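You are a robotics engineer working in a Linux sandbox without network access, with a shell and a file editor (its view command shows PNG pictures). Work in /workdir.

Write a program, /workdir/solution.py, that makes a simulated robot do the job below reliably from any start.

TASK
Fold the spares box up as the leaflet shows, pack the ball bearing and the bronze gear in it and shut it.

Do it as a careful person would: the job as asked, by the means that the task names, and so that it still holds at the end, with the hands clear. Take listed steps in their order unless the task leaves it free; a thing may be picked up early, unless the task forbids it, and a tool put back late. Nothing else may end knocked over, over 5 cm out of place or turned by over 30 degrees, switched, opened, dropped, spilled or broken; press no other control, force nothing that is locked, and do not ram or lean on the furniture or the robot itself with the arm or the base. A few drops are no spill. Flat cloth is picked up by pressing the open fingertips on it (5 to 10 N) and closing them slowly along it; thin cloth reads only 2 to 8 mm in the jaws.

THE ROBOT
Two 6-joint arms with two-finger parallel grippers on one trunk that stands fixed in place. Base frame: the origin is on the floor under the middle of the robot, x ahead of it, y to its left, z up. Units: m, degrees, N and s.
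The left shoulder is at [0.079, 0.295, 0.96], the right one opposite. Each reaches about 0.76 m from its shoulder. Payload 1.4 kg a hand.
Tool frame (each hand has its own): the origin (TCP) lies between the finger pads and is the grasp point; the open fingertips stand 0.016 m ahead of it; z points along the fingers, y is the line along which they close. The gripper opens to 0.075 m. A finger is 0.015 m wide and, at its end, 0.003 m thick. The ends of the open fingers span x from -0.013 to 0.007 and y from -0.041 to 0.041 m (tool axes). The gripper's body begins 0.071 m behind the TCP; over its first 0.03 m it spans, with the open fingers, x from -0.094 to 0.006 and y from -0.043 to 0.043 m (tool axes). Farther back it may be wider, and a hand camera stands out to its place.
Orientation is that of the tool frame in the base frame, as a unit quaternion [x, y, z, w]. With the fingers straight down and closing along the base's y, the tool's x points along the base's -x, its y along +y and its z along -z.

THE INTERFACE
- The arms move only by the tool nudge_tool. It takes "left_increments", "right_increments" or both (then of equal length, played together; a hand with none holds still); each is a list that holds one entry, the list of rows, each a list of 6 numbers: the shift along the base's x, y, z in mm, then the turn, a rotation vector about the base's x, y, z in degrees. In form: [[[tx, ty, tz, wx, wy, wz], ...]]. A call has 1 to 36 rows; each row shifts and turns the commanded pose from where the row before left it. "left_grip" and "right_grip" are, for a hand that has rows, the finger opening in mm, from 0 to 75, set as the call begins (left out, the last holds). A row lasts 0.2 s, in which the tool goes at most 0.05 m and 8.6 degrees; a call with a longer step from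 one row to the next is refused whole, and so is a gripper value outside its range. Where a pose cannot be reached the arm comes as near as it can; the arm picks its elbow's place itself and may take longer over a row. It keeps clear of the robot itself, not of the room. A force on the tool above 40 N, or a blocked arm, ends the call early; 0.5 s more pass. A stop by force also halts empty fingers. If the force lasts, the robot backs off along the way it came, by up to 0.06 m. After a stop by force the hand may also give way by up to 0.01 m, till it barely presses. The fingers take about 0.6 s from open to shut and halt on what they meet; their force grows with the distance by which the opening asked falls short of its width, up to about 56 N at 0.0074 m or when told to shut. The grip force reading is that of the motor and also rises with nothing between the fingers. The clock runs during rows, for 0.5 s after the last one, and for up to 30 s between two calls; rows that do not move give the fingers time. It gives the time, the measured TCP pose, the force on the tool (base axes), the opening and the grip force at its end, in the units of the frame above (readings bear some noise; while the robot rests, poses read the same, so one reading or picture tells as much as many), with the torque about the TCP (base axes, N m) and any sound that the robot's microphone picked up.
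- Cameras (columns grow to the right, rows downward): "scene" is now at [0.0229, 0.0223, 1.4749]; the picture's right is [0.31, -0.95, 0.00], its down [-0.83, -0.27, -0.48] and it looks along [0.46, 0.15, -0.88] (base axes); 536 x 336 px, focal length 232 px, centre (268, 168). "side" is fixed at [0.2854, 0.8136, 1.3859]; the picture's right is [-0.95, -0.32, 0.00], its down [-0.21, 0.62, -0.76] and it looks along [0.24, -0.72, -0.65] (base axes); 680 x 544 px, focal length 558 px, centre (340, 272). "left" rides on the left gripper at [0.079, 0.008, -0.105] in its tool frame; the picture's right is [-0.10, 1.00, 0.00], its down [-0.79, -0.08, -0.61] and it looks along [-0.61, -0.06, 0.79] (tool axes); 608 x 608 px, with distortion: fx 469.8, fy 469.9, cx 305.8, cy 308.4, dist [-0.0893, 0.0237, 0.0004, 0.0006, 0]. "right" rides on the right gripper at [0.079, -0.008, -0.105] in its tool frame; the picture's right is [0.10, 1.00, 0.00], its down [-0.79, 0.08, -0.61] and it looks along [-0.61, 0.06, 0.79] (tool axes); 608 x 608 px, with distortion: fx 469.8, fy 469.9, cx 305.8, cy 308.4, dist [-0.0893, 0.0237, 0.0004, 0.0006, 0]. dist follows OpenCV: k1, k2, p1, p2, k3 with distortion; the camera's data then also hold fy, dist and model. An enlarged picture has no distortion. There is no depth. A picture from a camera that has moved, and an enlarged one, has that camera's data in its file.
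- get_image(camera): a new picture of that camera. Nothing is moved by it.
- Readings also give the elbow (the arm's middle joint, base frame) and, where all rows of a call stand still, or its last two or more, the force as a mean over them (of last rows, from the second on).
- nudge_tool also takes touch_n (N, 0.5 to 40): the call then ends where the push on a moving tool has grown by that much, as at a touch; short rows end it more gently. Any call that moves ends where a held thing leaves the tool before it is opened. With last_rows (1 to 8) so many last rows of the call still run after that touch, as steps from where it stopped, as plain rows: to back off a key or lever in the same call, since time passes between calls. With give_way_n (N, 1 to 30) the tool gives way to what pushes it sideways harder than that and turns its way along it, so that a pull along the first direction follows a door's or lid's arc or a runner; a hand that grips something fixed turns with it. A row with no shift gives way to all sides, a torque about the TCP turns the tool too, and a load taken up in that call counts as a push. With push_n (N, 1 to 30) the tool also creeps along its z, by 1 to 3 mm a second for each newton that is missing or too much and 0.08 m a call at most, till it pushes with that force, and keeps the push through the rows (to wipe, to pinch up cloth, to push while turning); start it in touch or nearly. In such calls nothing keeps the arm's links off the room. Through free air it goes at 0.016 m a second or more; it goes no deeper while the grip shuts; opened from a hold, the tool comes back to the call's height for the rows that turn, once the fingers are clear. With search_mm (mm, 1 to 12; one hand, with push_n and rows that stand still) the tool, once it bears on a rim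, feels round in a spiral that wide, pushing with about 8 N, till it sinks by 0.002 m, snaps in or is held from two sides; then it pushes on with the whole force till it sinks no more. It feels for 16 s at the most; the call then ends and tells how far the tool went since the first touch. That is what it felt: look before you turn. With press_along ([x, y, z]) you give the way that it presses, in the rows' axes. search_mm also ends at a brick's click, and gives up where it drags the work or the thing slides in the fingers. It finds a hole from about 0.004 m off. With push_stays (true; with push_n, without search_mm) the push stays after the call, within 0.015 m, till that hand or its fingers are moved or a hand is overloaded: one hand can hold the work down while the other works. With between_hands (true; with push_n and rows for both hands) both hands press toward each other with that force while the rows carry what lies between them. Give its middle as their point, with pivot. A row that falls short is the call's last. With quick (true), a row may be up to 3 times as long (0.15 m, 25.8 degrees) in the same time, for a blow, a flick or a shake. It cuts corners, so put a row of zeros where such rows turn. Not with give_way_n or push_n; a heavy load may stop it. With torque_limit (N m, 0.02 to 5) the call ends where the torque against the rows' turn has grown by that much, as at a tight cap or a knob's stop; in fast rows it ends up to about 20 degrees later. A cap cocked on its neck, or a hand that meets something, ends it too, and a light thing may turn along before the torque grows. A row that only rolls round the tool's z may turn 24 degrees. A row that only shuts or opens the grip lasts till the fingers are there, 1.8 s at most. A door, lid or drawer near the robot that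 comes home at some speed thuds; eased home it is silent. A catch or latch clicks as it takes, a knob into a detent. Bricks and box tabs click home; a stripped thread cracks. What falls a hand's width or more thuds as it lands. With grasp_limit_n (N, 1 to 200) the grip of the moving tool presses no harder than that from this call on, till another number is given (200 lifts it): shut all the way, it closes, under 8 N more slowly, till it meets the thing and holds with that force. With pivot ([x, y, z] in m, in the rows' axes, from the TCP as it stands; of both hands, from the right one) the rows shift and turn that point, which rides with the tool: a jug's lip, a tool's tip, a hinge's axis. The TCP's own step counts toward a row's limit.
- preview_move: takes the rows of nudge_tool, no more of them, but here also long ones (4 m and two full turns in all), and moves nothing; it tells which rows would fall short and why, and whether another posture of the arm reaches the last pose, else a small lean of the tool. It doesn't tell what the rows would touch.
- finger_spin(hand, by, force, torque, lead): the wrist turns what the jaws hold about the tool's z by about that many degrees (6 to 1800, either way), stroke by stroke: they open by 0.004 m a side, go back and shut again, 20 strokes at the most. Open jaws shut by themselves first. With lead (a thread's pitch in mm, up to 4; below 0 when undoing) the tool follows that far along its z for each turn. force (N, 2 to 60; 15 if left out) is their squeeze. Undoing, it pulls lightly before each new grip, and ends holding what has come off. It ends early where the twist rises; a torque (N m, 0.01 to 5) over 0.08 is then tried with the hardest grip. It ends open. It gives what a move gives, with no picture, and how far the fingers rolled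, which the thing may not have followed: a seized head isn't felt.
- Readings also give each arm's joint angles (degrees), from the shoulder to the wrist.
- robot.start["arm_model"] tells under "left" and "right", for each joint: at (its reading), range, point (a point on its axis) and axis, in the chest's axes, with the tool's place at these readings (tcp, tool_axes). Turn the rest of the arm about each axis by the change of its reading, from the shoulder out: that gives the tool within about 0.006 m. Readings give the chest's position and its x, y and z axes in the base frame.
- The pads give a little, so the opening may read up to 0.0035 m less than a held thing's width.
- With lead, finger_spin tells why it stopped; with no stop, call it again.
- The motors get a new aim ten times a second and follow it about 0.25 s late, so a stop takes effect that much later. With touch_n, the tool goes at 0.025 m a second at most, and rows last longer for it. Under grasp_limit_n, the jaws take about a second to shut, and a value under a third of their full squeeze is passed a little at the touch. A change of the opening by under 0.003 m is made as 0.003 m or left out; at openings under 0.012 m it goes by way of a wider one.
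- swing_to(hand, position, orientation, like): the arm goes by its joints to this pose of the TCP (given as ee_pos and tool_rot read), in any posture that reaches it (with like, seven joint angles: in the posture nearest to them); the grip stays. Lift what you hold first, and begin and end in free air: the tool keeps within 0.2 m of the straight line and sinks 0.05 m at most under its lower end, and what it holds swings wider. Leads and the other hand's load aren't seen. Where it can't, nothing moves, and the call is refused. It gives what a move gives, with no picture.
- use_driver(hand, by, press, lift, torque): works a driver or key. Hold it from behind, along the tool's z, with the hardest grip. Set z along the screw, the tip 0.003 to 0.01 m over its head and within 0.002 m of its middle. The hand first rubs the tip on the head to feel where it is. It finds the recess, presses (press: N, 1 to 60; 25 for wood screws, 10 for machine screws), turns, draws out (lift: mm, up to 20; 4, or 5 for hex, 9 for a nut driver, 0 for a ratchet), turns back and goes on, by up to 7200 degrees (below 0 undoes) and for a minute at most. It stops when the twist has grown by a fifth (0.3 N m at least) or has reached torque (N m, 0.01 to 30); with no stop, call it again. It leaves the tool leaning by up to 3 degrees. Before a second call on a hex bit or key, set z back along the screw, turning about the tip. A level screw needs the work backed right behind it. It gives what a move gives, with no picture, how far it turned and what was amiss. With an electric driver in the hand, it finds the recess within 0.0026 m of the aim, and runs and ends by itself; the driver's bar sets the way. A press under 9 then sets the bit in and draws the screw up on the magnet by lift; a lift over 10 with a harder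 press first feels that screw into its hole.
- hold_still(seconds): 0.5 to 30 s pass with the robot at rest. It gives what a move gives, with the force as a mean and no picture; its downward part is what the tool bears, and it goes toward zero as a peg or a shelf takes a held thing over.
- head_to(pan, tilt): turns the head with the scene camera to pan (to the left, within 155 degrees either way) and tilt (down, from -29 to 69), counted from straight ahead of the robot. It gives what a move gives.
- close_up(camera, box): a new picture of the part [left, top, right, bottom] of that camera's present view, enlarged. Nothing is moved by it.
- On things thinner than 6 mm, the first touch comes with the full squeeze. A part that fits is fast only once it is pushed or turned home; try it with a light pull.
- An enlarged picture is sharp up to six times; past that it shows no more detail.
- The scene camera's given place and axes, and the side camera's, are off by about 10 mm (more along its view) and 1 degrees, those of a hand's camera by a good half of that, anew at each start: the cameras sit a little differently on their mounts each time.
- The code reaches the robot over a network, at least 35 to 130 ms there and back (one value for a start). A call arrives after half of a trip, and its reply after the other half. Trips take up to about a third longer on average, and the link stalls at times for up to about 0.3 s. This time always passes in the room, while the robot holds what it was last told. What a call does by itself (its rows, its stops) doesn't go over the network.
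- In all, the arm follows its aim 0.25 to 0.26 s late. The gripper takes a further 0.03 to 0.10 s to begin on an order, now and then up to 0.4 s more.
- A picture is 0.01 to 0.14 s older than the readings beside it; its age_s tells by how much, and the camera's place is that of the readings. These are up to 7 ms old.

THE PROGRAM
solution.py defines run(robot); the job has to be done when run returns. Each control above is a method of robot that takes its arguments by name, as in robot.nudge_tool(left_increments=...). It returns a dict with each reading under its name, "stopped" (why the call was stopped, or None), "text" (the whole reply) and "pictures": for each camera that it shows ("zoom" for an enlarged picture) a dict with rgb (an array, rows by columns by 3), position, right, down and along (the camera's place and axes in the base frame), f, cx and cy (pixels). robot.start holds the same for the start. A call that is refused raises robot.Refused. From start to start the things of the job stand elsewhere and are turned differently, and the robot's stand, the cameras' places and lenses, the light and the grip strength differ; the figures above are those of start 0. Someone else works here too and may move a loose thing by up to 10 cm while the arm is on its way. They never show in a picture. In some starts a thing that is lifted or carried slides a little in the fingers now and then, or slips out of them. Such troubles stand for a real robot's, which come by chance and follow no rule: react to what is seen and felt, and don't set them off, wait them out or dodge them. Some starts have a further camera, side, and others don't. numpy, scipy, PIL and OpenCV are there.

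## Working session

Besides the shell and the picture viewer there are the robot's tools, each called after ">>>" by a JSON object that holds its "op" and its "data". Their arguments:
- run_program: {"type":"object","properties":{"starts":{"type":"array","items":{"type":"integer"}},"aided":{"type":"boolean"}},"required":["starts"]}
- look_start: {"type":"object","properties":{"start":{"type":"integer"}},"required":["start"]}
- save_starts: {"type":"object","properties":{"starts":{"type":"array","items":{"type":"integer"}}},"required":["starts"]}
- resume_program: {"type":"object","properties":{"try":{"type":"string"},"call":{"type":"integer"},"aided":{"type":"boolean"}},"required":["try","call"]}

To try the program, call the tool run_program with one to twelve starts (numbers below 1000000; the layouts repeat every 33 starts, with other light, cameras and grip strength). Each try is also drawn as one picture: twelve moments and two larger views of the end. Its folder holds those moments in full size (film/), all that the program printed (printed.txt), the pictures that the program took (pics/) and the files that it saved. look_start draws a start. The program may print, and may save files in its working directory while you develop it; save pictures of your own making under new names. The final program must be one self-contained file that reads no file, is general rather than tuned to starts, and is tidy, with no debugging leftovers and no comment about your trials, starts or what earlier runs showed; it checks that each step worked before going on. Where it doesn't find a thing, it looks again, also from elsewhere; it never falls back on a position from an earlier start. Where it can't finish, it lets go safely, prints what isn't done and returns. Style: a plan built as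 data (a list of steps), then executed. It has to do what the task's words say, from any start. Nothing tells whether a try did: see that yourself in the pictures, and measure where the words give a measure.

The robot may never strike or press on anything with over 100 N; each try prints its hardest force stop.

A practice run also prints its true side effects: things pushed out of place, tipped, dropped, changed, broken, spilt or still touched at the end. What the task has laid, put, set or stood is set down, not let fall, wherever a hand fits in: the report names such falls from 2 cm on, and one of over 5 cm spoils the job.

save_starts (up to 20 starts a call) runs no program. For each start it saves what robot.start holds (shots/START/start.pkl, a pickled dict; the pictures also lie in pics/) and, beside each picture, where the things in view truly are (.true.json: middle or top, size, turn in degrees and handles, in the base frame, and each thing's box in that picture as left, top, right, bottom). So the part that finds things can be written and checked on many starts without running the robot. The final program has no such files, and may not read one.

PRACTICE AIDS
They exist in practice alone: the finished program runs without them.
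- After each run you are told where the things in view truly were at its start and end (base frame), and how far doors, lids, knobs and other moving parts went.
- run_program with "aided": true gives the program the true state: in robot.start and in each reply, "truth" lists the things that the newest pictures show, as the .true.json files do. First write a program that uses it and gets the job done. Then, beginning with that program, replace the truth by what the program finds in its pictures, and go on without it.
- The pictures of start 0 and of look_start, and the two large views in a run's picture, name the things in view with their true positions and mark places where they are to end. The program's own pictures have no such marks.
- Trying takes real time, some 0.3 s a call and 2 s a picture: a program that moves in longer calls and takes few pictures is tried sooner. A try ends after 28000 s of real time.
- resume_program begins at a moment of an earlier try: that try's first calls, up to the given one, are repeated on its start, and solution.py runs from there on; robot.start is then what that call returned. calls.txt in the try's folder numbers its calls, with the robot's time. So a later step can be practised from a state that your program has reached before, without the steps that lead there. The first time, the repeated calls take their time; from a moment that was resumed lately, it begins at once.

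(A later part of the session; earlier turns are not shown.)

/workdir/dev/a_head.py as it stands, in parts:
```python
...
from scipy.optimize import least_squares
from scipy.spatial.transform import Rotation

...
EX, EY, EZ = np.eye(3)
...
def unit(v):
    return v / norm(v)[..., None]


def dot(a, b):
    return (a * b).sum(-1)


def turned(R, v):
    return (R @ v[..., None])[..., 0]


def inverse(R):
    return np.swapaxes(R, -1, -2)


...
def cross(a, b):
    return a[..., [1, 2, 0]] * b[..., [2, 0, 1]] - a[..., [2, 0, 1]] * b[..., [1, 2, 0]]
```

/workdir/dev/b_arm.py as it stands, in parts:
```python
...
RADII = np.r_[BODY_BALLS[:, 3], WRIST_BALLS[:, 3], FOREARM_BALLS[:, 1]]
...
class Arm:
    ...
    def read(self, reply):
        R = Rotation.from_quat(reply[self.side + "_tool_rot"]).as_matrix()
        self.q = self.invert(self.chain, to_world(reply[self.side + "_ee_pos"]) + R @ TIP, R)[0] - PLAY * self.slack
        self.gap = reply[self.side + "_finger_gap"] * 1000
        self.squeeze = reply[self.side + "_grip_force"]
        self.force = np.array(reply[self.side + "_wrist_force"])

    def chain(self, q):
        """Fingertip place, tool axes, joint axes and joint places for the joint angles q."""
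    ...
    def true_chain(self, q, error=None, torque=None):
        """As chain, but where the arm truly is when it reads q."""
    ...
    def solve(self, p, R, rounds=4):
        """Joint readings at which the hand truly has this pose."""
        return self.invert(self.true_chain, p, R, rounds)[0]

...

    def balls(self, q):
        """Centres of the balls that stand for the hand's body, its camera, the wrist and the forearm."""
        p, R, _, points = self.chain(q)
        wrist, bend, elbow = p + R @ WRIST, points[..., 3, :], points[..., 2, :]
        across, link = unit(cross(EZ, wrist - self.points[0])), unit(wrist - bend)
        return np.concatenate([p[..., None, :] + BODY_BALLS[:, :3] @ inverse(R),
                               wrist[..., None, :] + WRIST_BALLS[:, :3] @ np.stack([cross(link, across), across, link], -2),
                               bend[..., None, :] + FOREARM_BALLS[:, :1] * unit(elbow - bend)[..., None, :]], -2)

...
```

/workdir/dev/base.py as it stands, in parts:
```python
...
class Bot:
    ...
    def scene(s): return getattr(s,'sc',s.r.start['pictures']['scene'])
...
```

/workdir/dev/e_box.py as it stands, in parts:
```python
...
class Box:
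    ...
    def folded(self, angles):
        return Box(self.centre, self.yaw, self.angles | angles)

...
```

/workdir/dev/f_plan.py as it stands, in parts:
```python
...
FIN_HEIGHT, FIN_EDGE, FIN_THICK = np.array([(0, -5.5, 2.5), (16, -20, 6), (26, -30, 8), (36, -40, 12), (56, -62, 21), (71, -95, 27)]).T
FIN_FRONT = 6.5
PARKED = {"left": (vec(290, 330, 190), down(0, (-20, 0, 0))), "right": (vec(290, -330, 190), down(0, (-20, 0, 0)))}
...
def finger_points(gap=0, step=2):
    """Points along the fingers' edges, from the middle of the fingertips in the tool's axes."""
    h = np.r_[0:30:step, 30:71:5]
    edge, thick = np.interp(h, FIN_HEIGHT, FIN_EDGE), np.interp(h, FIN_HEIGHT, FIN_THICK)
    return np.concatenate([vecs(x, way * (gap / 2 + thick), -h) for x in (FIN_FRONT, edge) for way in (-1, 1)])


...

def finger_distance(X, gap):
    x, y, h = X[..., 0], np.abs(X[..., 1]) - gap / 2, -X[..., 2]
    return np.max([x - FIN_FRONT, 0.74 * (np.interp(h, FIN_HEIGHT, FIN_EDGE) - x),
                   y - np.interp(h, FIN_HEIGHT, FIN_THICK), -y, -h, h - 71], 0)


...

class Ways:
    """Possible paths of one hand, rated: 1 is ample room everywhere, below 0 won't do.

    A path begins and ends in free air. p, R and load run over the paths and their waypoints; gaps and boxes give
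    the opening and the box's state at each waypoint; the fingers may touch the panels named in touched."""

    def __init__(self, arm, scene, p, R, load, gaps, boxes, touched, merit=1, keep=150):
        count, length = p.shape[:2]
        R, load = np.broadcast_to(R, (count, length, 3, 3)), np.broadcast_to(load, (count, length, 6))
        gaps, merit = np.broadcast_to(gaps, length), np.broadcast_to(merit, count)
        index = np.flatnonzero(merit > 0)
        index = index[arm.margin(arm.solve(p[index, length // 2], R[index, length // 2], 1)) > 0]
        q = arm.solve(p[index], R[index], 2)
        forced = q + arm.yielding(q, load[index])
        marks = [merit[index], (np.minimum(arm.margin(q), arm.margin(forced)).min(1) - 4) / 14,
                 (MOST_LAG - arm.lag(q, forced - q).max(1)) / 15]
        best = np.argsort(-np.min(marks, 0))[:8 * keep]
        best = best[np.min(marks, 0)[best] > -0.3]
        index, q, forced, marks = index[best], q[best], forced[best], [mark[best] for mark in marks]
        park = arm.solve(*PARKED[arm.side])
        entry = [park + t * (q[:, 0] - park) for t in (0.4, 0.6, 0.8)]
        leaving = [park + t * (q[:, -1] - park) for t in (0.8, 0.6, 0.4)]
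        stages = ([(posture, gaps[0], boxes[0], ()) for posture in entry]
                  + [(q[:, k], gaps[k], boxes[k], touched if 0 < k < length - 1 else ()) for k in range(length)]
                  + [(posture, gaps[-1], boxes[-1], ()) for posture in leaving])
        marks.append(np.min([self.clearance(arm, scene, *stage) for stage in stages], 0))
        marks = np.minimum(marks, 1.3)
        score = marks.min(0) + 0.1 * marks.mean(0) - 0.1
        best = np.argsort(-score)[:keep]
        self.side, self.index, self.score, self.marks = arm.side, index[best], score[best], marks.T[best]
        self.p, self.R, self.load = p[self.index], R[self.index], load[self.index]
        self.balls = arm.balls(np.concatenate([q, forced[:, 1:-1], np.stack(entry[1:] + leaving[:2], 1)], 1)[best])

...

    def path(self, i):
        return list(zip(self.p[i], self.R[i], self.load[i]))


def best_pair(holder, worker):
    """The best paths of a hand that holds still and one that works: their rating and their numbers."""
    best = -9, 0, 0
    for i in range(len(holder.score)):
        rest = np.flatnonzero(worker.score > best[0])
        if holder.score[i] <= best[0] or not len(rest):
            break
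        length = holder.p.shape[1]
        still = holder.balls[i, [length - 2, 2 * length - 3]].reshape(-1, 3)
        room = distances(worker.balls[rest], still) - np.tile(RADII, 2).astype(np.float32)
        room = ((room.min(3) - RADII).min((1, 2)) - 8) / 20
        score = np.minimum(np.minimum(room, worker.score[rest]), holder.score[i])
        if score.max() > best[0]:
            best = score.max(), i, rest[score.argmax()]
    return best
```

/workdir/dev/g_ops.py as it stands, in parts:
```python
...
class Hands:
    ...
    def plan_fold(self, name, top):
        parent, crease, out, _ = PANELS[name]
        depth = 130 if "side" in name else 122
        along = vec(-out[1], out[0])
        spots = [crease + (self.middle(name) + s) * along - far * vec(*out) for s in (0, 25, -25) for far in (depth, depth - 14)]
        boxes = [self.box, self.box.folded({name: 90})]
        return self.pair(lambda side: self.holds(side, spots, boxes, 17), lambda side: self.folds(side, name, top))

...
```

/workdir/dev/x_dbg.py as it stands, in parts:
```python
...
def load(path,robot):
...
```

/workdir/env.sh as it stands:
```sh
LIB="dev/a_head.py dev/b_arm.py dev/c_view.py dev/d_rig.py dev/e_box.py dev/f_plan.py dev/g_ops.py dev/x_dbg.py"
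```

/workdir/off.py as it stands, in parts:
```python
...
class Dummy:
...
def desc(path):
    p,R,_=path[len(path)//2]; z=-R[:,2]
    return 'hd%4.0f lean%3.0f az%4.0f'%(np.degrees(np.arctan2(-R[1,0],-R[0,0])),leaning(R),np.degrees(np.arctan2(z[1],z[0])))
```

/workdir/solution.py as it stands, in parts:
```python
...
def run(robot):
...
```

```bash
cd /workdir; sed -n 340,680p dev/g_ops.py
```

```text
            score, side, path, i = self.alone(lambda side: self.pinches(side, name, roll))
            if score > 0.5:
                break
        log('pinch', name, side, roll, '%.2f' % score, desc(path[1:2]))
        s, level = [part[i] for part in self.pinch_holds(name)[:2]]
        self.enter(side, path[0], span(name) + 18)
        for _ in range(8):
            if self.box.angles[name] < 20:
                self.lift_edge(side, name, s, level, roll)
            else:
                self.draw_up(side, name, s, level, roll)
            self.see('stroke')
            if enough():
                break
        self.rig.go(side, path[-1])
        self.park(side)

    # ---- folding a panel over

    def folds(self, side, name, top):
        """Ways to push a panel whose edge is off the table over to this angle, and to let it come back."""
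        R, s, start = HOLDS, self.middle(name), self.box.angles[name]
        bite = min(span(name) * sind(start) - 1, 16)
        angles = [start, *np.linspace(start + 16, top, 2 + int((top - start) / 22)), 0.75 * top, SPRING * top - 15]
        boxes = [self.box.folded({name: angle}) for angle in angles]
        first, overhang = pushing(boxes[0], name, name, bite, s, R)
        ways = [(first[0] + 6 * self.box.crease(name)[1][:, 0], R)]
        for box, angle in zip(boxes[1:], angles[1:]):
            moment = 0.85 * bending(name, start, angle)
            thrust = moment / span(name) / np.tan(np.radians(np.clip(angle + 12 - overhang, 20, 90)))
            ways.append(pushing(box, name, name, np.interp(angle, (55, 95), (bite, 13)), s, R, moment, thrust[:, None])[0])
        ways = [backed(ways[0])] + ways[:-2] + [way[:2] for way in ways[-2:]] + [backed(ways[-1], 60, 3)]
        return self.ways(side, ways, 0, boxes[:1] + boxes + [self.box.folded({name: SPRING * top})], carried(name),
                         merit=np.minimum(np.minimum(start + 8 - overhang, 3 * (bite - 3)) / 12, 1.3 - leaning(R) / 80))

    def plan_fold(self, name, top):
        parent, crease, out, _ = PANELS[name]
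        depth = 130 if "side" in name else 122
        along = vec(-out[1], out[0])
        spots = [crease + (self.middle(name) + s) * along - far * vec(*out) for s in (0, 25, -25) for far in (depth, depth - 14)]
        boxes = [self.box, self.box.folded({name: 90})]
        return self.pair(lambda side: self.holds(side, spots, boxes, 17), lambda side: self.folds(side, name, top))

    def fold(self, name, top, dwell=25):
        if self.plan_fold(name, top)[0] < 0.6:
            self.pinch(name, lambda: self.plan_fold(name, top)[0] > 0.6 or self.box.angles[name] > 50)
        score, side, path, _, hold = self.plan_fold(name, top)
        log('fold', name, side, '%.2f' % score, desc(path[1:2]), desc(hold))
        rig = self.rig
        self.press(other(side), hold)
        self.enter(side, path[0], 0)
        rig.go(side, path[1], within=1.5)
        self.spy('before', side, cam=side)
        for way in path[2:-3]:
            rig.follow(side, [way], speed=30, most=4)
            self.spy('push', side, cam=side)
        p, R, load = path[-4]
        origin, axes = self.box.crease(name)
        inward, force = self.box.folded({name: top}).panel(name)[1][:, 2], load
        for _ in range(5 * (dwell > 1)):
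            behind = (p - rig.arms[side].pose()[0]) @ inward
            if behind > 1:
                force = force + push(min(0.3 * behind, 2) * inward)
                rig.follow(side, [(p, R, force)], most=5)
                self.spy('more %.1f %.1f' % (behind, norm(force[:3])), side, cam=side)
        rig.go(side, (p, R, 0.6 * force))
        rig.note(rig.robot.hold_still(seconds=dwell))
        self.spy('dwelt', side, cam=side)
        rig.arms[side].trim = np.zeros(6)
        rig.go(side, *path[-3:])
        self.park(side)
        self.lift(other(side), hold)

    def carries(self, side, name, centre, yaw):
        """Ways to grip a standing wall and slide the box by it to another place."""
        r, s, flip, slant = grid((extent(name)[0] * 0.45,), (0, 25, -25), (1, -1), np.arange(-32, 33, 8))
        boxes = self.between(centre, yaw)
        ways = [clamping(box, name, r, s, slant, flip) for box in boxes]
        ways = [backed(ways[0]), ways[0]] + [(*way, push(-2 * EZ)) for way in ways[1:]] + [backed(ways[-1])]
        return self.ways(side, ways, [40] + [3] * len(boxes) + [30], boxes[:1] + boxes + boxes[-1:], carried(name),
                         merit=1.25 - np.abs(s) / 200 - np.abs(slant) / 120, keep=1)

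    def carry(self, names, centre, yaw):
        score, side, path, _ = max((self.alone(lambda side: self.carries(side, name, vec(*centre), yaw)) for name in names),
                                   key=lambda choice: choice[0])
        log('carry', side, '%.2f' % score)
        self.enter(side, path[0], 40)
        self.rig.go(side, path[1], within=1.5)
        self.rig.grip(side, 0, grasp_limit_n=200)
        self.rig.go(side, *path[2:-1], speed=70)
        self.rig.grip(side, 30)
        self.rig.go(side, path[-1])
        self.park(side)

    # ---- pushing panels over

    def ear_sweeps(self, side, name, top):
        """Ways to push an ear round with the shut fingers, so low down at first that its wall stays as it is."""
        wall, start = PANELS[name][0], self.box.angles[name]
        angles = [start - 14, *np.linspace(start + 16, top, 6), 0.8 * top, SPRING * top - 14]
        boxes = [self.box.folded({name: angle, wall: self.box.angles[wall] + 14 * min(cosd(angle), 0)}) for angle in angles]
        ways, merit, length = [], [1.3 - leaning(HOLDS) / 100], extent(name)[0]
        above = [(55 * box.panel(wall)[1][:, 0]) for box in (boxes[0], boxes[-1])]
        for box, angle in zip(boxes, angles):
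            origin, axes = box.panel(name)
            up = np.sign(axes[2, 1])
            r, h, n = np.moveaxis(FINGER_SKIN @ (inverse(HOLDS) @ axes).astype(np.float32), -1, 0)
            r, h = r + length - 11, h * up + 10
            lead = n - 2 * np.max([r - length, h - 43, 0.9 * (h - 33) + 0.45 * (r - length), 0 * r], 0)
            weight = np.exp(lead - lead.max(1, keepdims=True))
            r, h = [(part * weight).sum(1) / weight.sum(1) for part in (r, h)]
            p = origin + vecs(length - 11, -13 * up, -CARD / 2 - lead.max(1)) @ axes.T
            p += np.maximum(8 - p[:, 2:] - lowest_corner(HOLDS)[:, 2:], 0) * up * axes[:, 1]
            ways.append((p, HOLDS, push(85 / r[:, None] * axes[:, 2] * (0 < len(ways) < 7))))
            merit += [(r - 22) / 10, (0.85 - h / r * cosd(max(angle, 0))) / 0.3]
        return self.ways(side, [(ways[0][0] + above[0], HOLDS)] + ways + [(ways[-1][0] + above[1], HOLDS)], 0,
                         [self.box] * 2 + boxes[1:] + [self.box.folded({name: SPRING * top})], [name], merit=np.min(merit, 0))

    def fold_ear(self, name, top):
        y = np.sign(PANELS[name][1][1])
        spots = [(x, -y * far) for x in (0, 40, -40) for far in (40, 100)]
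        score, side, path, _, hold = self.pair(lambda side: self.holds(side, spots, [self.box]), lambda side: self.ear_sweeps(side, name, top))
        log('ear', name, side, '%.2f' % score, desc(path[1:2]), desc(hold))
        rig = self.rig
        self.press(other(side), hold)
        self.enter(side, path[0], 0)
        rig.settle(side, within=2.5)
        rig.go(side, path[1], within=2)
        for way in path[2:-3]:
            rig.follow(side, [way], most=3)
            self.spy('push', side, cam=side)
        rig.note(rig.robot.hold_still(seconds=15))
        rig.arms[side].trim = np.zeros(6)
        rig.go(side, *path[-3:])
        self.park(side)
        self.lift(other(side), hold)

    def front_hands(self):
        """Places along the front crease, and hands that close across it, by how far they lean outward."""
        s, heading, slant = grid((0, 10, -10), (90, -90), np.arange(-12, 13, 6))
        axes = self.box.crease("front wall")[1]
        return (s, lambda lean: axes @ rot(vecs(0, lean, 0)) @ rot(vecs(slant, 0, 0)) @ rot_z(heading) @ down(0),
                1.25 - np.abs(slant) / 40 - np.abs(s) / 100)

    def front_box(self, wall, top, inner):
        return self.box.folded({"front wall": wall, "wall top": top, "inner wall": inner})

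    def roll_stages(self):
        """The stages of ROLL that are still ahead."""
        wall, top, inner = [self.box.angles[name] for name in carried("front wall")]
        return [(angles[0], max(angles[1], top + min(angles[1], 14)), max(angles[2], inner + 1.4 * min(angles[2], 14)), *rest)
                for angles, *rest in ROLL if angles[0] > wall + 6]

    def front_rolls(self, side):
        """Ways to push the front wall up, turn the inner wall over the ears and shut the jaws on both."""
        s, hand, merit = self.front_hands()
        origin, axes = self.box.crease("front wall")
        stages = self.roll_stages()
        boxes = [self.box]
        overlap = min(14, self.box.at("inner wall", 0, -170, 0)[2] - 2)
        ways = [(pushing(self.box, "inner wall", "front wall", overlap, s, hand(22))[0][0] + 7 * axes[:, 0], hand(22))]
        for *angles, overlap, gap, lean, force in stages:
            boxes.append(self.front_box(*angles))
            way = pushing(boxes[-1], "inner wall", "front wall", overlap, s, hand(lean), gap=gap)[0]
            ways.append((*way[:2], push(force[0] * axes[:, 0] + force[1] * EZ)))
        boxes.append(self.front_box(90, 90, 90))
        ways.append((origin + vecs(-3.3, s, 13) @ axes.T, hand(0), push(-3 * axes[:, 0] - 2 * EZ)))
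        gaps = [0, 0] + [stage[4] for stage in stages] + [10, 34]
        return self.ways(side, [backed(ways[0])] + ways + [backed(ways[-1])], gaps, boxes[:1] + boxes + boxes[-1:],
                         carried("front wall") + FRONT_EARS, merit=merit)

    def roll_front(self):
        spots = [(x, y) for x in (0, 30, -30) for y in (30, 50)]
        score, side, path, _, hold = self.pair(lambda side: self.holds(side, spots, [self.box]), self.front_rolls)
        log('roll', side, '%.2f' % score, desc(path[1:2]), desc(hold))
        rig, arm, (p, R, _) = self.rig, self.rig.arms[side], path[1]
        self.press(other(side), hold)
        self.enter(side, path[0], 0)
        rig.go(side, (p + 5 * EZ, R), within=2)
        rig.go(side, path[1], within=1.5)
        rig.go(side, (p - 10 * self.box.crease("front wall")[1][:, 0], R, push(-2 * self.box.crease("front wall")[1][:, 0])), speed=20)
        self.spy('under', side, cam=side)
        for way, gap in zip(path[2:-1], [stage[4] for stage in self.roll_stages()] + [14]):
            with suppress(Slipped):
                rig.follow(side, [way], grip=gap, most=3 if gap else 1, speed=40)
            self.spy('g%d' % gap, side, cam=side)
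        rig.grip(side, 0, grasp_limit_n=200)
        self.spy('shut', side, cam=side)
        arm.trim = np.zeros(6)
        rig.grip(side, 30)
        rig.go(side, arm.pose())
        self.spy('open', side, cam=side)
        rig.go(side, path[-1])
        self.park(side)
        self.lift(other(side), hold)

    def seat(self, x):
        score, side, path, _ = self.alone(lambda side: self.holds(side, [(x, -71.5)], [self.box], 20, 49.5, carried("front wall") + FRONT_EARS))
        log('seat', side, '%.2f' % score, desc(path[1:2]))
        self.press(side, path)
        self.spy('pressed', side, cam=side)
        self.rig.note(self.rig.robot.hold_still(seconds=3))
        log(self.rig.reply['text'])
        self.lift(side, path)

    def lid_lifts(self, side):
        """Ways to raise the lid off the table by its upright flap."""
        r, s, flip, slant = grid((17,), (0, 22, -22), (1, -1), np.arange(-32, 33, 8))
        flap = self.box.angles["lid flap"]
        boxes = [self.box.folded({"back wall": wall, "lid flap": flap - bend}) for wall, bend in ((0, 0), (16, 6), (32, 12), (48, 18), (24, 0))]
        ways = [clamping(box, "lid flap", r, s, slant, flip) for box in boxes]
        return self.ways(side, [backed(ways[0])] + ways + [backed(ways[-1])], [40] + [3] * len(boxes) + [30], boxes[:1] + boxes + boxes[-1:],
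                         ["lid flap"], merit=1.25 - np.abs(s) / 200 - np.abs(slant) / 120)

    def lift_lid(self):
        spots = [(x, y) for x in (0, 30, -30) for y in (-10, -30)]
        score, side, path, _, hold = self.pair(lambda side: self.holds(side, spots, [self.box]), self.lid_lifts)
        log('lift lid', side, '%.2f' % score, desc(path[1:2]), desc(hold))
        rig = self.rig
        self.press(other(side), hold)
        self.enter(side, path[0], 40)
        rig.go(side, path[1], within=1.5)
        rig.grip(side, 0, grasp_limit_n=200)
        rig.go(side, *path[2:-2], speed=70)
        self.spy('top')
        rig.go(side, path[-2], speed=90)
        rig.grip(side, 30)
        rig.go(side, path[-1])
        self.park(side)
        self.lift(other(side), hold)

    def lid_sweeps(self, side, stages, slack):
        """Ways to push the lid through these angles of the back wall and the lid, and to leave it at the slack ones."""
        R, s = np.tile(HOLDS, (3, 1, 1)), np.repeat([0, 30, -30], len(HOLDS))
        start = self.box.angles["back wall"], self.box.angles["lid"]
        boxes = [self.box.folded({"back wall": wall, "lid": lid}) for wall, lid in [start] + stages + slack]
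        first, overhang = pushing(boxes[0], "lid", "back wall", 20, s, R)
        ways = [(first[0] + 12 * self.box.crease("back wall")[1][:, 0], R)]
        for k, box in enumerate(boxes[1:]):
            ways.append(pushing(box, "lid", "back wall", 20, s, R, 170 * (k < len(stages)))[0])
        merit = np.min([(sum(start) + 12 - overhang) / 12, 1.3 - np.abs(s) / 150 - leaning(R) / 100], 0)
        return self.ways(side, [backed(ways[0])] + ways + [backed(ways[-1], 50)], 0, boxes[:1] + boxes + boxes[-1:],
                         ["lid", "lid flap"], merit=merit)

    def sweep_lid(self, stages, slack, spots, dwell):
        score, side, path, _, hold = self.pair(lambda side: self.holds(side, spots, [self.box.folded({"back wall": stages[-1][0], "lid": stages[-1][1]})], 10), lambda side: self.lid_sweeps(side, stages, slack))
        log('sweep lid', side, '%.2f' % score, desc(path[1:2]), desc(hold))
        rig = self.rig
        self.press(other(side), hold)
        self.enter(side, path[0], 0)
        rig.go(side, path[1], within=2)
        for way in path[2:2 + len(stages)]:
            rig.follow(side, [way], most=1.5, speed=70)
            self.spy('push', side)
        rig.note(rig.robot.hold_still(seconds=dwell))
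        rig.arms[side].trim = np.zeros(6)
        rig.go(side, *path[2 + len(stages):], speed=90)
        self.park(side)
        self.lift(other(side), hold)

    def backstops(self, side, boxes):
        """Ways to stand the shut fingers against the outside of the front wall."""
        (p, R, _), overhang = pushing(self.box, "front wall", "front wall", 30, 0, HOLDS)
        way = p + self.box.crease("front wall")[1][:, 0], R
        before = backed((p + 8 * self.box.crease("front wall")[1][:, 0], R))
        return self.ways(side, [before] + [way] * len(boxes) + [before], 0, boxes[:1] + boxes + boxes[-1:], carried("front wall"),
                         merit=np.minimum(1.3 - leaning(R) / 100, (6 - overhang) / 6))

    def plan_shut(self, stages):
        boxes = [self.box.folded({"back wall": wall, "lid": lid}) for wall, lid in stages[2::2]]
        return self.pair(lambda side: self.backstops(side, boxes), lambda side: self.lid_sweeps(side, stages, [stages[-1]]))

    def shut(self, stages):
        score, side, path, _, hold = self.plan_shut(stages)
        log('shut', side, '%.2f' % score, desc(path[1:2]), desc(hold))
        rig = self.rig
        self.enter(other(side), hold[0], 0)
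        rig.go(other(side), (hold[1][0] + 5 * self.box.crease("front wall")[1][:, 0], hold[1][1]), within=2)
        rig.go(other(side), hold[1], speed=20)
        self.enter(side, path[0], 0)
        rig.go(side, path[1], within=2)
        for way in path[2:2 + len(stages)]:
            rig.follow(side, [way], most=2, speed=60)
            self.spy('push', side)
        p, R, load = way
        for force in (5, 10, 15):
            rig.go(side, (p, R, load + push(-force * EZ, lowest(R))), speed=20)
            self.spy('press', side)
        rig.note(rig.robot.hold_still(seconds=20))
        rig.arms[side].trim = np.zeros(6)
        rig.go(side, (p, R), (p + 6 * EZ, R), speed=30)
        self.spy('eased', side)
        rig.go(side, path[-1], speed=40)
        self.park(side)
        rig.go(other(side), hold[-1])
        self.park(other(side))

    # ---- moving the loose things

    def takes(self, side, name, places):
        """Ways to grip a thing from above and to set it down, level as it was, on one of these places."""
        width, height = THINGS[name]
        heading, lean, place, turn = grid(np.arange(-180, 180, 15), np.arange(-40, 41, 10), range(len(places)), np.arange(-60, 61, 20))
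        R0 = rot_z(heading) @ rot(vecs(0, lean, 0)) @ down(0)
        R1 = rot_z(turn) @ R0
        ends = [(foot - (R @ PAD) * [1, 1, 0] + (2.5 - lowest_corner(R)[:, 2:]) * EZ, R)
                for R, foot in ((R0, self.things[name]), (R1, np.array(places)[place.astype(int)]))]
        high = [(ends[k][0] + (62 - z) * EZ, ends[k][1]) for k, z in enumerate((self.things[name][2], places[0][2]))]
        ways = [high[0], ends[0], high[0], high[1], ends[1], high[1]]
        return self.ways(side, ways, [75, 75, width, width, width + 9, width + 9], [self.box] * 6, [name],
                         merit=1.3 - np.abs(lean) / 70 - np.abs(turn) / 300 - place / 30, keep=20)

    def move_thing(self, name, places):
        score, side, path, _ = self.alone(lambda side: self.takes(side, name, places))
        log('take', name, side, '%.2f' % score, desc(path[1:2]), desc(path[4:5]))
        rig, arm = self.rig, self.rig.arms[side]
        self.enter(side, path[0], 75)
        rig.go(side, (path[1][0] + 24 * EZ, path[1][1]), within=2)
        rig.go(side, path[1], within=1.5)
        rig.grip(side, 0, rows=6, grasp_limit_n=200)
        self.spy('gripped', side)
        weight = push(3 * EZ)
        rig.go(side, (*path[2][:2], weight), within=3)
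        rig.go(side, (*path[3][:2], weight), within=2)
        p, R = path[4][:2]
        rig.go(side, (p + 8 * EZ, R, weight), within=2)
        rig.go(side, (p, R, weight), (p, R, push(-3 * EZ)), speed=20)
        self.spy('set', side)
        rig.grip(side, THINGS[name][0] + 9)
        rig.go(side, (p + 20 * EZ, R), path[5])
        self.park(side)
```

```bash
cd /workdir; cat dev/x_dbg.py dev/h9.py dev/e4.py; cat off.py; nproc
```

```text
import pickle, copy, os, time
T0=time.time()
np.set_printoptions(precision=1, suppress=True, linewidth=200)
LOG=open('log.txt','w')
def log(*a): print(*a,file=LOG,flush=True)
LOC={'spares box':(0,0),'spares box lid':(0,193.2),'spares box inner wall':(0,-150.8),'spares box front wall':(0,-99.1),'spares box back wall':(0,99.2),'spares box lid flap':(0,282.5),'spares box left side':(-99.2,0),'spares box right side':(99.2,0),'spares box wall top':(0,-125.1),'spares box left back ear':(-99,98.7),'spares box right back ear':(99,98.7),'spares box left front ear':(-99,-101.7),'spares box right front ear':(99,-101.7),'spares box left lid wing':(-89,196.2),'spares box right lid wing':(89,196.2)}
def truth_flat(truth):
    T={t['name']:t for t in truth}
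    A=np.array([complex(*LOC[k]) for k in LOC if k in T]); B=np.array([complex(*T[k]['centre'][:2]) for k in LOC if k in T])*1000
    yaw=np.angle(((B-B.mean())*np.conj(A-A.mean())).sum()); c=B.mean()-A.mean()*np.exp(1j*yaw)
    return vec(c.real,c.imag,0),np.degrees(yaw)
SHORT={'right side':'RS','left side':'LS','right back ear':'RBE','left back ear':'LBE','right front ear':'RFE','left front ear':'LFE','front wall':'FW','wall top':'TOP','inner wall':'IW','back wall':'BW','lid':'LID','lid flap':'FLAP','right lid wing':'RW','left lid wing':'LW'}
class Spy:
    """wraps robot: counts calls, keeps truth"""
    def __init__(s,robot,n=0): s.r=robot; s.start=robot.start; s.n=n; s.T={}; s.take(robot.start)
    def take(s,r):
        s.fresh=set()
        for t in r.get('truth') or []: s.T[t['name']]=t; s.fresh.add(t['name'])
        if 'clock' in r: s.clock=r['clock']
        for l in r['text'].split('\n'):
            if any(w in l.lower() for w in('sound','heard','click','thud','microph')): log('   ##',l)
    def __getattr__(s,name):
        def f(**kw):
            r=getattr(s.r,name)(**kw); s.n+=1; s.take(r)
            if r.get('stopped'): log('   ## STOPPED',r['stopped'])
            return r
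        return f
    def state(s):
        o=[]
        b=s.T.get('spares box')
        if b: o.append('box %s %s%s%s'%(to_world(b['centre']).round().astype(int).tolist(),b['yaw'],' tilt %s'%b['tilt'] if b['tilt'] else '','' if 'spares box' in s.fresh else '?'))
        for k,v in SHORT.items():
            t=s.T.get('spares box '+k)
            if t and abs(t['now'])>0.5: o.append('%s %.0f%s'%(v,t['now'],'' if 'spares box '+k in s.fresh else '?'))
        return ' '.join(o)
def say(rig,tag,*sides,frame=None):
    o=[]
    for h in sides:
        a=rig.arms[h]; p,R=a.pose(); e=p-a.goal[0] if a.goal else p*0
        if frame is not None: p=frame[1].T@(p-frame[0]); e=frame[1].T@e
        o.append('%s p%s e%s F%s g%.1f'%(h[0].upper(),p,e,a.force,a.gap))
    log('%3d %5.1f'%(rig.robot.n,rig.robot.clock),tag,*o,rig.robot.state())
def shot(rig,name,P=None,half=150,cam='side'):
    if P is None: p=rig.robot.get_image(camera=cam)['pictures'][cam]
    else:
        v=rig.side if cam=='side' else rig.scene
        u,w=v.project(P); H,W=v.rgb.shape[:2]; hw=half*v.f[0]/((P-v.p)@v.R[:,2]); hh=hw*H/W
        u=np.clip(u,hw,W-hw); w=np.clip(w,hh,H-hh)
        p=rig.robot.close_up(camera=cam,box=[int(u-hw),int(w-hh),int(u+hw),int(w+hh)])['pictures']['zoom']
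    cv2.imwrite(name+'.png',np.asarray(p['rgb'])[:,:,::-1]); return p
def save(obj,rig,name):
    r=rig.robot; rig.robot=None
    def strip(o): return o
    import io
    class P(pickle.Pickler):
        def reducer_override(s,o):
            if type(o).__name__ in CLASSES and not isinstance(o,type): return (list,(),None,iter(['@',type(o).__name__,o.__dict__]))
            return NotImplemented
    with open(name+'.pkl','wb') as f: P(f).dump((obj,r.n,r.T))
    rig.robot=r; log('== saved',name,'at call',r.n)
CLASSES=('Arm','View','Rig','Box','Job')
def load(path,robot):
    obj,n,T=pickle.load(open(path,'rb')); memo={}
    def fix(o):
        if isinstance(o,list) and len(o)==3 and isinstance(o[0],str) and o[0]=='@':
            if id(o) not in memo:
                c=globals()[o[1]]; x=c.__new__(c); memo[id(o)]=x; x.__dict__.update(fix(o[2]))
            return memo[id(o)]
        if isinstance(o,dict): return {k:fix(v) for k,v in o.items()}
        if isinstance(o,list): return [fix(v) for v in o]
        if isinstance(o,tuple): return tuple(fix(v) for v in o)
        return o
    spy=Spy(robot,n); spy.T={**T,**spy.T}
    return fix(obj),spy
def truth_box(spy,old=None):
    """Box from the newest truth"""
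    T=spy.T; ang={k:T['spares box '+k]['now'] for k in PANELS if 'spares box '+k in T}
    b=Box((0,0),0,ang); A=[];B=[]
    for k in PANELS:
        n='spares box'+('' if k=='base' else ' '+k)
        if n in spy.fresh:
            x,y=LOC[n]; p=b.at(k,x,y,1.5); A.append(complex(*p[:2])); B.append(complex(*T[n]['centre'][:2])*1000)
    A=np.array(A);B=np.array(B)
    if len(A)<4: return old
    yaw=np.angle(((B-B.mean())*np.conj(A-A.mean())).sum()); c=B.mean()-A.mean()*np.exp(1j*yaw)
    return Box((c.real,c.imag),np.degrees(yaw),ang)
class Lab:
    def __init__(s,robot,path):
        s.rig,s.robot=load('/workdir/runs/'+path+'.pkl',robot); s.rig.robot=s.robot; s.k=0
        for a in s.rig.arms.values():
            if a.goal and len(a.goal[2])==3: a.goal=(*a.goal[:2],push(a.goal[2]))
            if not hasattr(a,'exact'): a.exact=True
            if not hasattr(a,'trim'): a.trim=np.zeros(6)
            if not hasattr(a,'give'): a.give=np.zeros(6)
            if a.tips_seen: a.tips_seen[0].rgb=a.tips_seen[0].smooth=None
        s.box=getattr(s.rig,'box',None) or Box(s.rig.c,s.rig.yaw)
    def B(s,*p): return s.box.at('base',*p)
    def D(s,*p): return rot_z(s.box.yaw)@vec(*p)
    def look(s,tag,*h,cam='side',at=(0,0,30),half=190,update=False):
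        if cam in('side','scene'): shot(s.rig,'h%02d'%s.k,s.B(*at),half,cam)
        else: cv2.imwrite('h%02d.png'%s.k,np.asarray(s.robot.get_image(camera=cam)['pictures'][cam]['rgb'])[:,:,::-1])
        if cam not in('side','scene'): s.robot.get_image(camera='side')
        say(s.rig,'h%02d '%s.k+tag,*h,frame=(s.box.centre,rot_z(s.box.yaw))); s.k+=1
        if update: s.box=truth_box(s.robot,s.box)
    def save(s,name): s.rig.box=s.box; save(s.rig,s.rig,name)
    def resync(s,n):
        """use an older pickle at a later call: put the commands at known places"""
        s.robot.n=n; r=s.robot.hold_still(seconds=0.5); s.rig.note(r)
        for h,a in s.rig.arms.items():
            p=np.array(r[h+'_ee_pos'])+[0,0,0.005]; r2=s.robot.swing_to(hand=h,position=p.tolist(),orientation=list(r[h+'_tool_rot'])); s.rig.note(r2)
            R=Rotation.from_quat(r[h+'_tool_rot']).as_matrix()
            a.command=a.invert(a.chain,to_world(p)+R@TIP,R)[0]; a.wanted=a.q.copy(); a.offset=a.command-a.q; a.goal=None
        s.robot.get_image(camera='side'); s.box=truth_box(s.robot,s.box)
def tipforce(arm):
    """force at the tips from joint deflection, assuming a point contact"""
    p,R,axes,points=arm.chain(arm.q); J=cross(axes,p-points); w=1/(STIFFNESS*arm.friction(arm.q))
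    return np.linalg.lstsq(J*w[:,None],(arm.command-arm.q-arm.sag)*STIFFNESS*w,rcond=None)[0]
def desc(path):
    p,R=path[len(path)//2][:2]; z=-R[:,2]
    return 'hd%4.0f lean%3.0f az%4.0f'%(np.degrees(np.arctan2(-R[1,0],-R[0,0])),leaning(R),np.degrees(np.arctan2(z[1],z[0])))
def lab(robot,path):
    L=Lab(robot,path); H=Hands(L.rig,L.box); H.spy=L.look
    def see(tag):
        pic=shot(L.rig,'s%04d'%L.robot.n,L.B(0,60,20),270,'scene'); f=set(L.robot.fresh); n=L.robot.n-1
        for cam in ('side','left','right'):
            if sum('spares box '+k in f for k in SHORT)<14 and (cam=='side' or len(f)<8) and cam in L.robot.start.get('pictures',{cam:0})|{'side':0,'left':0,'right':0}: L.robot.get_image(camera=cam); f|=L.robot.fresh
        L.robot.fresh=f; L.box=H.box=truth_box(L.robot,L.box); log(L.robot.n,'%.0f'%L.robot.clock,'w%.0f'%(time.time()-T0),tag,L.robot.state())
        pickle.dump(({k:v for k,v in pic.items() if k!='rgb'},L.box.centre,L.box.yaw,L.box.angles,L.robot.T),open('s%04d.pkl'%n,'wb'))
        for n in THINGS:
            t=L.robot.T[n]; H.things[n]=to_world(t['centre'])-THINGS[n][1]/2*EZ
    H.see=see
    return L,H,see
DEBUG=0
DEBUG=1
def steps(L,H,see,plan):
    import traceback
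    quiet=lambda *a,**k: None
    for tag,fn,loud,done in plan:
        H.spy=L.look if loud else quiet
        for k in range(2):
            try: fn()
            except Exception as e:
                log('FAILED',traceback.format_exc()[-300:]); L.look('f','left','right'); H.withdraw()
            see(tag)
            if done is None or done(): break
        else: return
        if tag[0]=='*': L.save(tag[1:]); L.look('p')
def run(robot):
    log('wall',time.strftime('%X'))
    L,H,see=lab(robot,'074_start6/lidstation')
    for h in HANDS: L.rig.renew(h)
    see('start'); A=lambda n: H.box.angles[n]
    WALLS=('front wall','left side','right side')
    steps(L,H,see,[
      ('seat',lambda: H.seat(0),1,None),
      ('flap',lambda: H.fold('lid flap',172,25),1,lambda: A('lid flap')>85),
      ('wing',lambda: H.fold('left lid wing',156,25),0,lambda: A('left lid wing')>80),
      ('*wings',lambda: H.fold('right lid wing',156,25),0,lambda: A('right lid wing')>80),
      ('carry',lambda: H.carry(WALLS+('lid flap',),(420,-40),-10),0,None),
      ('lift',H.lift_lid,1,lambda: A('back wall')>10),
      ('*swept',lambda: H.sweep_lid([(35,10),(55,11),(72,11),(88,12)],[(70,5),(45,0)],[(x,y) for x in(0,30,-30) for y in(-25,-45)],20),1,None),
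      ('pack',lambda: H.move_thing('ball bearing',[H.box.at('base',30,2,3)]),0,None),
      ('*packed',lambda: H.move_thing('bronze gear',[H.box.at('base',-30,2,3)]),0,None),
      ('*shut',lambda: H.shut([(72,8),(90,14),(90,32),(90,50),(90,65),(90,78),(90,90)]),1,None)])
    log('wall',time.strftime('%X'))
def run(robot):
    robot=Spy(robot); rig=Rig(robot); rig.side=View(robot.start['pictures']['side'])
    c,yaw=truth_flat(robot.start['truth']); Rb=rot_z(yaw); P,W=outline_points(); P=c+P@Rb.T; W=W@Rb.T
    rig.c,rig.yaw=c,yaw
    home={'left':vec(300,380,170),'right':vec(280,-340,170)}
    rig.move({h:[(home[h],down(0))] for h in HANDS}); rig.settle(*HANDS,within=3)
    for h in HANDS:
        a=rig.arms[h]; views=[]; s=-1 if h=='left' else 1
        for dx,dy,z,hd,lean in [(0,0,110,20,(-10,-10,0)),(-20,40,70,60,(-10,-15,0)),(10,-70,80,-10,(-15,0,0)),(-60,0,60,90,(0,-15,0)),(30,0,60,90,(-20,-20,0)),(-40,-30,60,-30,(0,0,0)),(-40,0,50,30,(0,-10,0))]:
            n0=robot.n
            rig.go(h,(vec(c[0]+dx,c[1]+dy*s,z),down(hd*s,vec(lean[0],lean[1]*s,0)))); e0=a.pose()[0]-a.goal[0]
            rig.settle(h); e1=a.pose()[0]-a.goal[0]
            v=rig.hand_view(h); p0=v.p+v.R@(a.mount()[1].T@-a.mount()[0]); views.append(v); ok=rig.sight(h,v,P,W)
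            log(h,robot.n-n0-1,e0,e1,ok,'surprise',v.p+v.R@(a.mount()[1].T@-a.mount()[0])-p0)
            if len(views)==3: log('tips',rig.sight_fingertips(h,views))
            a.calibrate(); a.goal=None
        log(np.array2string(a.error,precision=2)); log(a.sag*10)
        rig.go(h,(home[h],down(0)),within=3)
    save(rig,rig,'cal')
"""offline: load a saved rig for IK checks"""
import sys,os
os.chdir('/tmp')
src=''.join(open('/workdir/'+f).read() for f in open('/workdir/env.sh').read().split('"')[1].split())
exec(src)
class Dummy:
    start={'text':''}
def rig_of(path):
    return load('/workdir/runs/'+path+'.pkl',Dummy())[0]
def desc(path):
    p,R,_=path[len(path)//2]; z=-R[:,2]
    return 'hd%4.0f lean%3.0f az%4.0f'%(np.degrees(np.arctan2(-R[1,0],-R[0,0])),leaning(R),np.degrees(np.arctan2(z[1],z[0])))
2
```

```bash
cd /workdir; cat /tmp/o1.py; cat > /tmp/prof.py <<'E'
exec(open('/workdir/off.py').read())
import cProfile,pstats,time
L=Lab(Dummy(),'074_start6/lidstation'); H=Hands(L.rig,L.box.folded({'lid flap':22}))
t=time.time(); r=H.plan_fold('lid flap',172); print(time.time()-t,r[0],r[1],desc(r[2]),desc(r[4]))
cProfile.run("H.plan_fold('lid flap',172)",'/tmp/p')
pstats.Stats('/tmp/p').sort_stats('tottime').print_stats(14)
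E
python3 /tmp/prof.py | tail -25
```

```text
exec(open('/workdir/off.py').read())
import time
L=Lab(Dummy(),'070_start6/top'); H=Hands(L.rig,L.box)
def show(tag,r):
    print(tag,'%.2f'%r[0],r[1],desc(r[2][1:2]) if r[2] else '',desc(r[4]) if len(r)>4 and r[4] else '',flush=True)
tray={k:90 for k in PANELS if 'side' in k or 'front' in k or k in('wall top','inner wall')}|{'left back ear':95,'right back ear':95}
H.things={'ball bearing':vec(580,-178,0),'bronze gear':vec(361,-182,0)}
H.box=Box((420,60),15,tray)

H.things={'ball bearing':vec(430,-400,0),'bronze gear':vec(340,-400,0)}
print([H.alone(lambda s:H.carries(s,n,vec(496,-167),30))[0] for n in ('front wall','left side','right side')])
done=tray|{'lid flap':103,'left lid wing':93,'right lid wing':93}
H.box=Box((496,-167),30,done)
print([H.alone(lambda s:H.carries(s,n,vec(420,-20),0))[0] for n in ('front wall','left side','right side','lid flap')])
for c,yaw in(((420,-20),0),((420,-60),-15),((440,-60),15)):
    H.box=Box(c,yaw,done); print('--',c,yaw)
    show(' lift',H.pair(lambda s:H.holds(s,[(x, y) for x in (0, 30, -30) for y in (-10, -30)],[H.box]),H.lid_lifts))
    H.box.angles['back wall']=18
    stages=[(35,10),(55,11),(72,11),(88,12)]; slack=[(70,5),(45,0)]
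    show(' sweep',H.pair(lambda s:H.holds(s,[(x,y) for x in(0,30,-30) for y in(-25,-45)],[H.box.folded({'back wall':88,'lid':12})],10),lambda s:H.lid_sweeps(s,stages,slack)))
    H.box.angles['back wall']=53; H.box.angles['lid']=2
    for x in (30,-30): show('pack %d'%(x),H.alone(lambda s:H.takes(s,'bronze gear',[H.box.at('base',x,2,3)])))
    stages=[(72,8),(90,14),(90,32),(90,50),(90,65),(90,78),(90,90)]
    show(' shut',H.plan_shut(stages))
7.235478401184082 1.1762499999999998 left hd  29 lean 12 az  90 hd -15 lean  0 az-180
Thu Dec 24 10:02:58 2026    /tmp/p

         84189 function calls (82473 primitive calls) in 7.122 seconds

   Ordered by: internal time
   List reduced from 181 to 14 due to restriction <14>

   ncalls  tottime  percall  cumtime  percall filename:lineno(function)
     2895    2.475    0.001    2.475    0.001 {method 'reduce' of 'numpy.ufunc' objects}
      259    1.891    0.007    2.158    0.008 <string>:751(distances)
      304    0.734    0.002    0.875    0.003 <string>:150(chain)
        2    0.367    0.184    3.049    1.524 <string>:807(best_pair)
       58    0.308    0.005    2.904    0.050 <string>:789(clearance)
       80    0.296    0.004    1.086    0.014 <string>:747(body_distance)
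     3078    0.156    0.000    0.159    0.000 <string>:51(rot)
      388    0.142    0.000    0.142    0.000 {built-in method numpy._core._multiarray_umath.interp}
       80    0.142    0.002    0.480    0.006 <string>:741(finger_distance)
       22    0.134    0.006    0.303    0.014 <string>:939(pushing)
       88    0.059    0.001    0.059    0.001 <string>:954(leads)
     2395    0.058    0.000    0.058    0.000 {method 'astype' of 'numpy.ndarray' objects}
       86    0.049    0.001    0.625    0.007 <string>:168(true_chain)
       62    0.024    0.000    0.113    0.002 <string>:224(balls)
```

```bash
cd /workdir; python3 - <<'E'
import re
s=open('dev/f_plan.py').read()
a=s.index('def finger_distance'); b=s.index('class Ways')
s=s[:a]+'''def hand_distances(p, R, gap, points):
    """For each pose, how near the fingers and the gripper's body come to these points."""
    X = inverse(R).astype(np.float32) @ points.T.astype(np.float32) - turned(inverse(R), p).astype(np.float32)[..., None]
    x, y, h = X[:, 0], np.abs(X[:, 1]), -X[:, 2]
    body = np.maximum(np.maximum(np.abs(x + 45) - 53, y - 44), np.abs(h - 98) - 27)
    y -= gap / 2
    near = (x < FIN_FRONT + 12) & (y > -12) & (y < 20 + h / 3) & (h > -12) & (h < 83)
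    x, y, h, fingers = x[near], y[near], h[near], np.full_like(body, 12)
    fingers[near] = np.max([x - FIN_FRONT, 0.74 * (np.interp(h, FIN_HEIGHT, FIN_EDGE) - x),
                            y - np.interp(h, FIN_HEIGHT, FIN_THICK), -y, -h, h - 71], 0)
    return fingers.min(1), body.min(1)


'''+s[b:]
a=s.index('        best = np.argsort(-np.min(marks, 0))[:8 * keep]'); b=s.index('    def path(self, i)')
s=s[:a]+'''        marks = np.minimum(marks + [np.full(len(q), 1.3)], 1.3)
        park = arm.solve(*PARKED[arm.side])
        postures = np.concatenate([park + np.c_[[0.4, 0.6, 0.8]] * (q[:, :1] - park), q,
                                   park + np.c_[[0.8, 0.6, 0.4]] * (q[:, -1:] - park)], 1)
        stages = [(k + 3, gaps[i], scene.obstacles(boxes[i], touched if 0 < k < length - 1 else ()))
                  for k in sorted(range(-3, length + 3), key=lambda k: abs(k - length / 2)) for i in [np.clip(k, 0, length - 1)]]
        order, best = np.argsort(-rating(marks)), np.zeros(0, int)
        for first in range(0, min(len(order), 1200), 200):
            batch = order[first:first + 200]
            bar = np.clip(rating(marks[:, best[-1]]), -0.3, 0.9) if len(best) == keep else -0.3
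            for k, gap, obstacles in stages:
                batch = batch[rating(marks[:, batch]) > bar]
                if len(batch):
                    marks[-1, batch] = np.minimum(marks[-1, batch], self.clearance(arm, scene, postures[batch, k], gap, obstacles))
            best = np.r_[best, batch]
            best = best[np.argsort(-rating(marks[:, best]))[:keep]]
            if len(best) == keep and rating(marks[:, best[-1]]) > 0.9:
                break
        self.side, self.index, self.score, self.marks = arm.side, index[best], rating(marks[:, best]), marks.T[best]
        self.p, self.R, self.load = p[self.index], R[self.index], load[self.index]
        self.balls = arm.balls(*arm.chain(np.concatenate([q[best], forced[best, 1:-1], postures[best][:, [1, 2, -3, -2]]], 1)))

    @staticmethod
    def clearance(arm, scene, q, gap, obstacles):
        p, R, axes, points = arm.true_chain(q)
        balls = arm.balls(p, R, axes, points)
        fingers = finger_points(gap)
        marks = [((balls[..., 2] - RADII).min(1) - 6) / 12, (scene.room(balls) - RADII).min(1) / 20,
                 (p[:, 2] + (R[:, 2] @ fingers[fingers[:, 2] < -20].T).min(1) - 4) / 6]
        for points, finger_room in zip(obstacles, (2.5, -20)):
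            if len(points):
                fingers, body = hand_distances(p, R, gap, points)
                rest = cKDTree(points).query(balls[:, 10:], distance_upper_bound=80)[0] - RADII[10:]
                marks += [(fingers - finger_room) / 6, (body - 4) / 10, (rest.min(1) - 8) / 15]
        return np.min(marks, 0)

'''+s[b:]
s=s.replace('class Ways:','''def rating(marks):
    return marks.min(0) + 0.1 * marks.mean(0) - 0.1


class Ways:''')
a=s.index('def best_pair')
s=s[:a]+'''def best_pair(holder, worker):
    """The best paths of a hand that holds still and one that works: their rating and their numbers."""
    best, length = (-9, 0, 0), holder.p.shape[1]
    still = holder.balls[:, [length - 2, 2 * length - 3]]
    rooms = cKDTree(still.reshape(-1, 3)).query(worker.balls, distance_upper_bound=130)[0] - RADII
    owner, _, kind = np.nonzero(rooms < 80)
    balls = worker.balls[rooms < 80].astype(np.float32)
    for i in range(len(holder.score)):
        if holder.score[i] <= best[0] or best[0] > 0.9:
            break
        rest = worker.score[owner] > best[0]
        own, others = still[i].reshape(-1, 3).astype(np.float32), balls[rest]
        squares = dot(own, own)[:, None] + np.einsum("ij,ij->i", others, others) - 2 * own @ others.T
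        room = (np.sqrt(np.abs(squares)) - np.tile(RADII, 2).astype(np.float32)[:, None]).min(0) - RADII[kind[rest]]
        score = np.minimum(worker.score, holder.score[i])
        np.minimum.at(score, owner[rest][room < 35], (room[room < 35] - 8) / 20)
        if score.max() > best[0]:
            best = score.max(), i, score.argmax()
    return best


'''
open('dev/f_plan.py','w').write(s)
s=open('dev/b_arm.py').read()
s=s.replace('''    def balls(self, q):
        """Centres of the balls that stand for the hand's body, its camera, the wrist and the forearm."""
        p, R, _, points = self.chain(q)
''','''    def balls(self, p, R, _, points):
        """Centres of the balls that stand for the hand's body, its camera, the wrist and the forearm of a chain."""
''').replace("unit(cross(EZ, wrist - self.points[0]))","unit(cross(EZ, wrist - points[..., 0, :]))")
open('dev/b_arm.py','w').write(s)
s=open('dev/a_head.py').read()
s=s.replace("from scipy.spatial.transform","from scipy.spatial import cKDTree\nfrom scipy.spatial.transform")
open('dev/a_head.py','w').write(s)
E
grep -n "balls(\|distances(" dev/[a-g]_*.py dev/x_dbg.py; python3 /tmp/prof.py | tail -25
```

```text
dev/b_arm.py:140:    def balls(self, p, R, _, points):
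dev/f_plan.py:28:def hand_distances(p, R, gap, points):
dev/f_plan.py:81:        self.balls = arm.balls(*arm.chain(np.concatenate([q[best], forced[best, 1:-1], postures[best][:, [1, 2, -3, -2]]], 1)))
dev/f_plan.py:86:        balls = arm.balls(p, R, axes, points)
dev/f_plan.py:92:                fingers, body = hand_distances(p, R, gap, points)
4.529056549072266 1.0225000000000004 left hd  42 lean 24 az  90 hd -60 lean  0 az-180
Thu Dec 24 10:03:48 2026    /tmp/p

         93858 function calls (92142 primitive calls) in 3.420 seconds

   Ordered by: internal time
   List reduced from 201 to 14 due to restriction <14>

   ncalls  tottime  percall  cumtime  percall filename:lineno(function)
        2    1.668    0.834    1.966    0.983 <string>:814(best_pair)
      226    0.611    0.003    0.720    0.003 <string>:151(chain)
     3199    0.308    0.000    0.308    0.000 {method 'reduce' of 'numpy.ufunc' objects}
     3019    0.125    0.000    0.127    0.000 <string>:52(rot)
       22    0.111    0.005    0.266    0.012 <string>:950(pushing)
      151    0.080    0.001    0.080    0.001 {built-in method numpy._core._multiarray_umath.c_einsum}
      110    0.057    0.001    0.069    0.001 <string>:741(hand_distances)
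       88    0.056    0.001    0.056    0.001 <string>:965(leads)
      151    0.048    0.000    0.048    0.000 {method 'at' of 'numpy.ufunc' objects}
      105    0.042    0.000    0.549    0.005 <string>:169(true_chain)
       77    0.037    0.000    0.219    0.003 <string>:796(clearance)
        2    0.030    0.015    0.060    0.030 <string>:734(lowest)
      419    0.019    0.000    0.019    0.000 <string>:82(cross)
      105    0.019    0.000    0.289    0.003 <string>:162(weight_torque)
```

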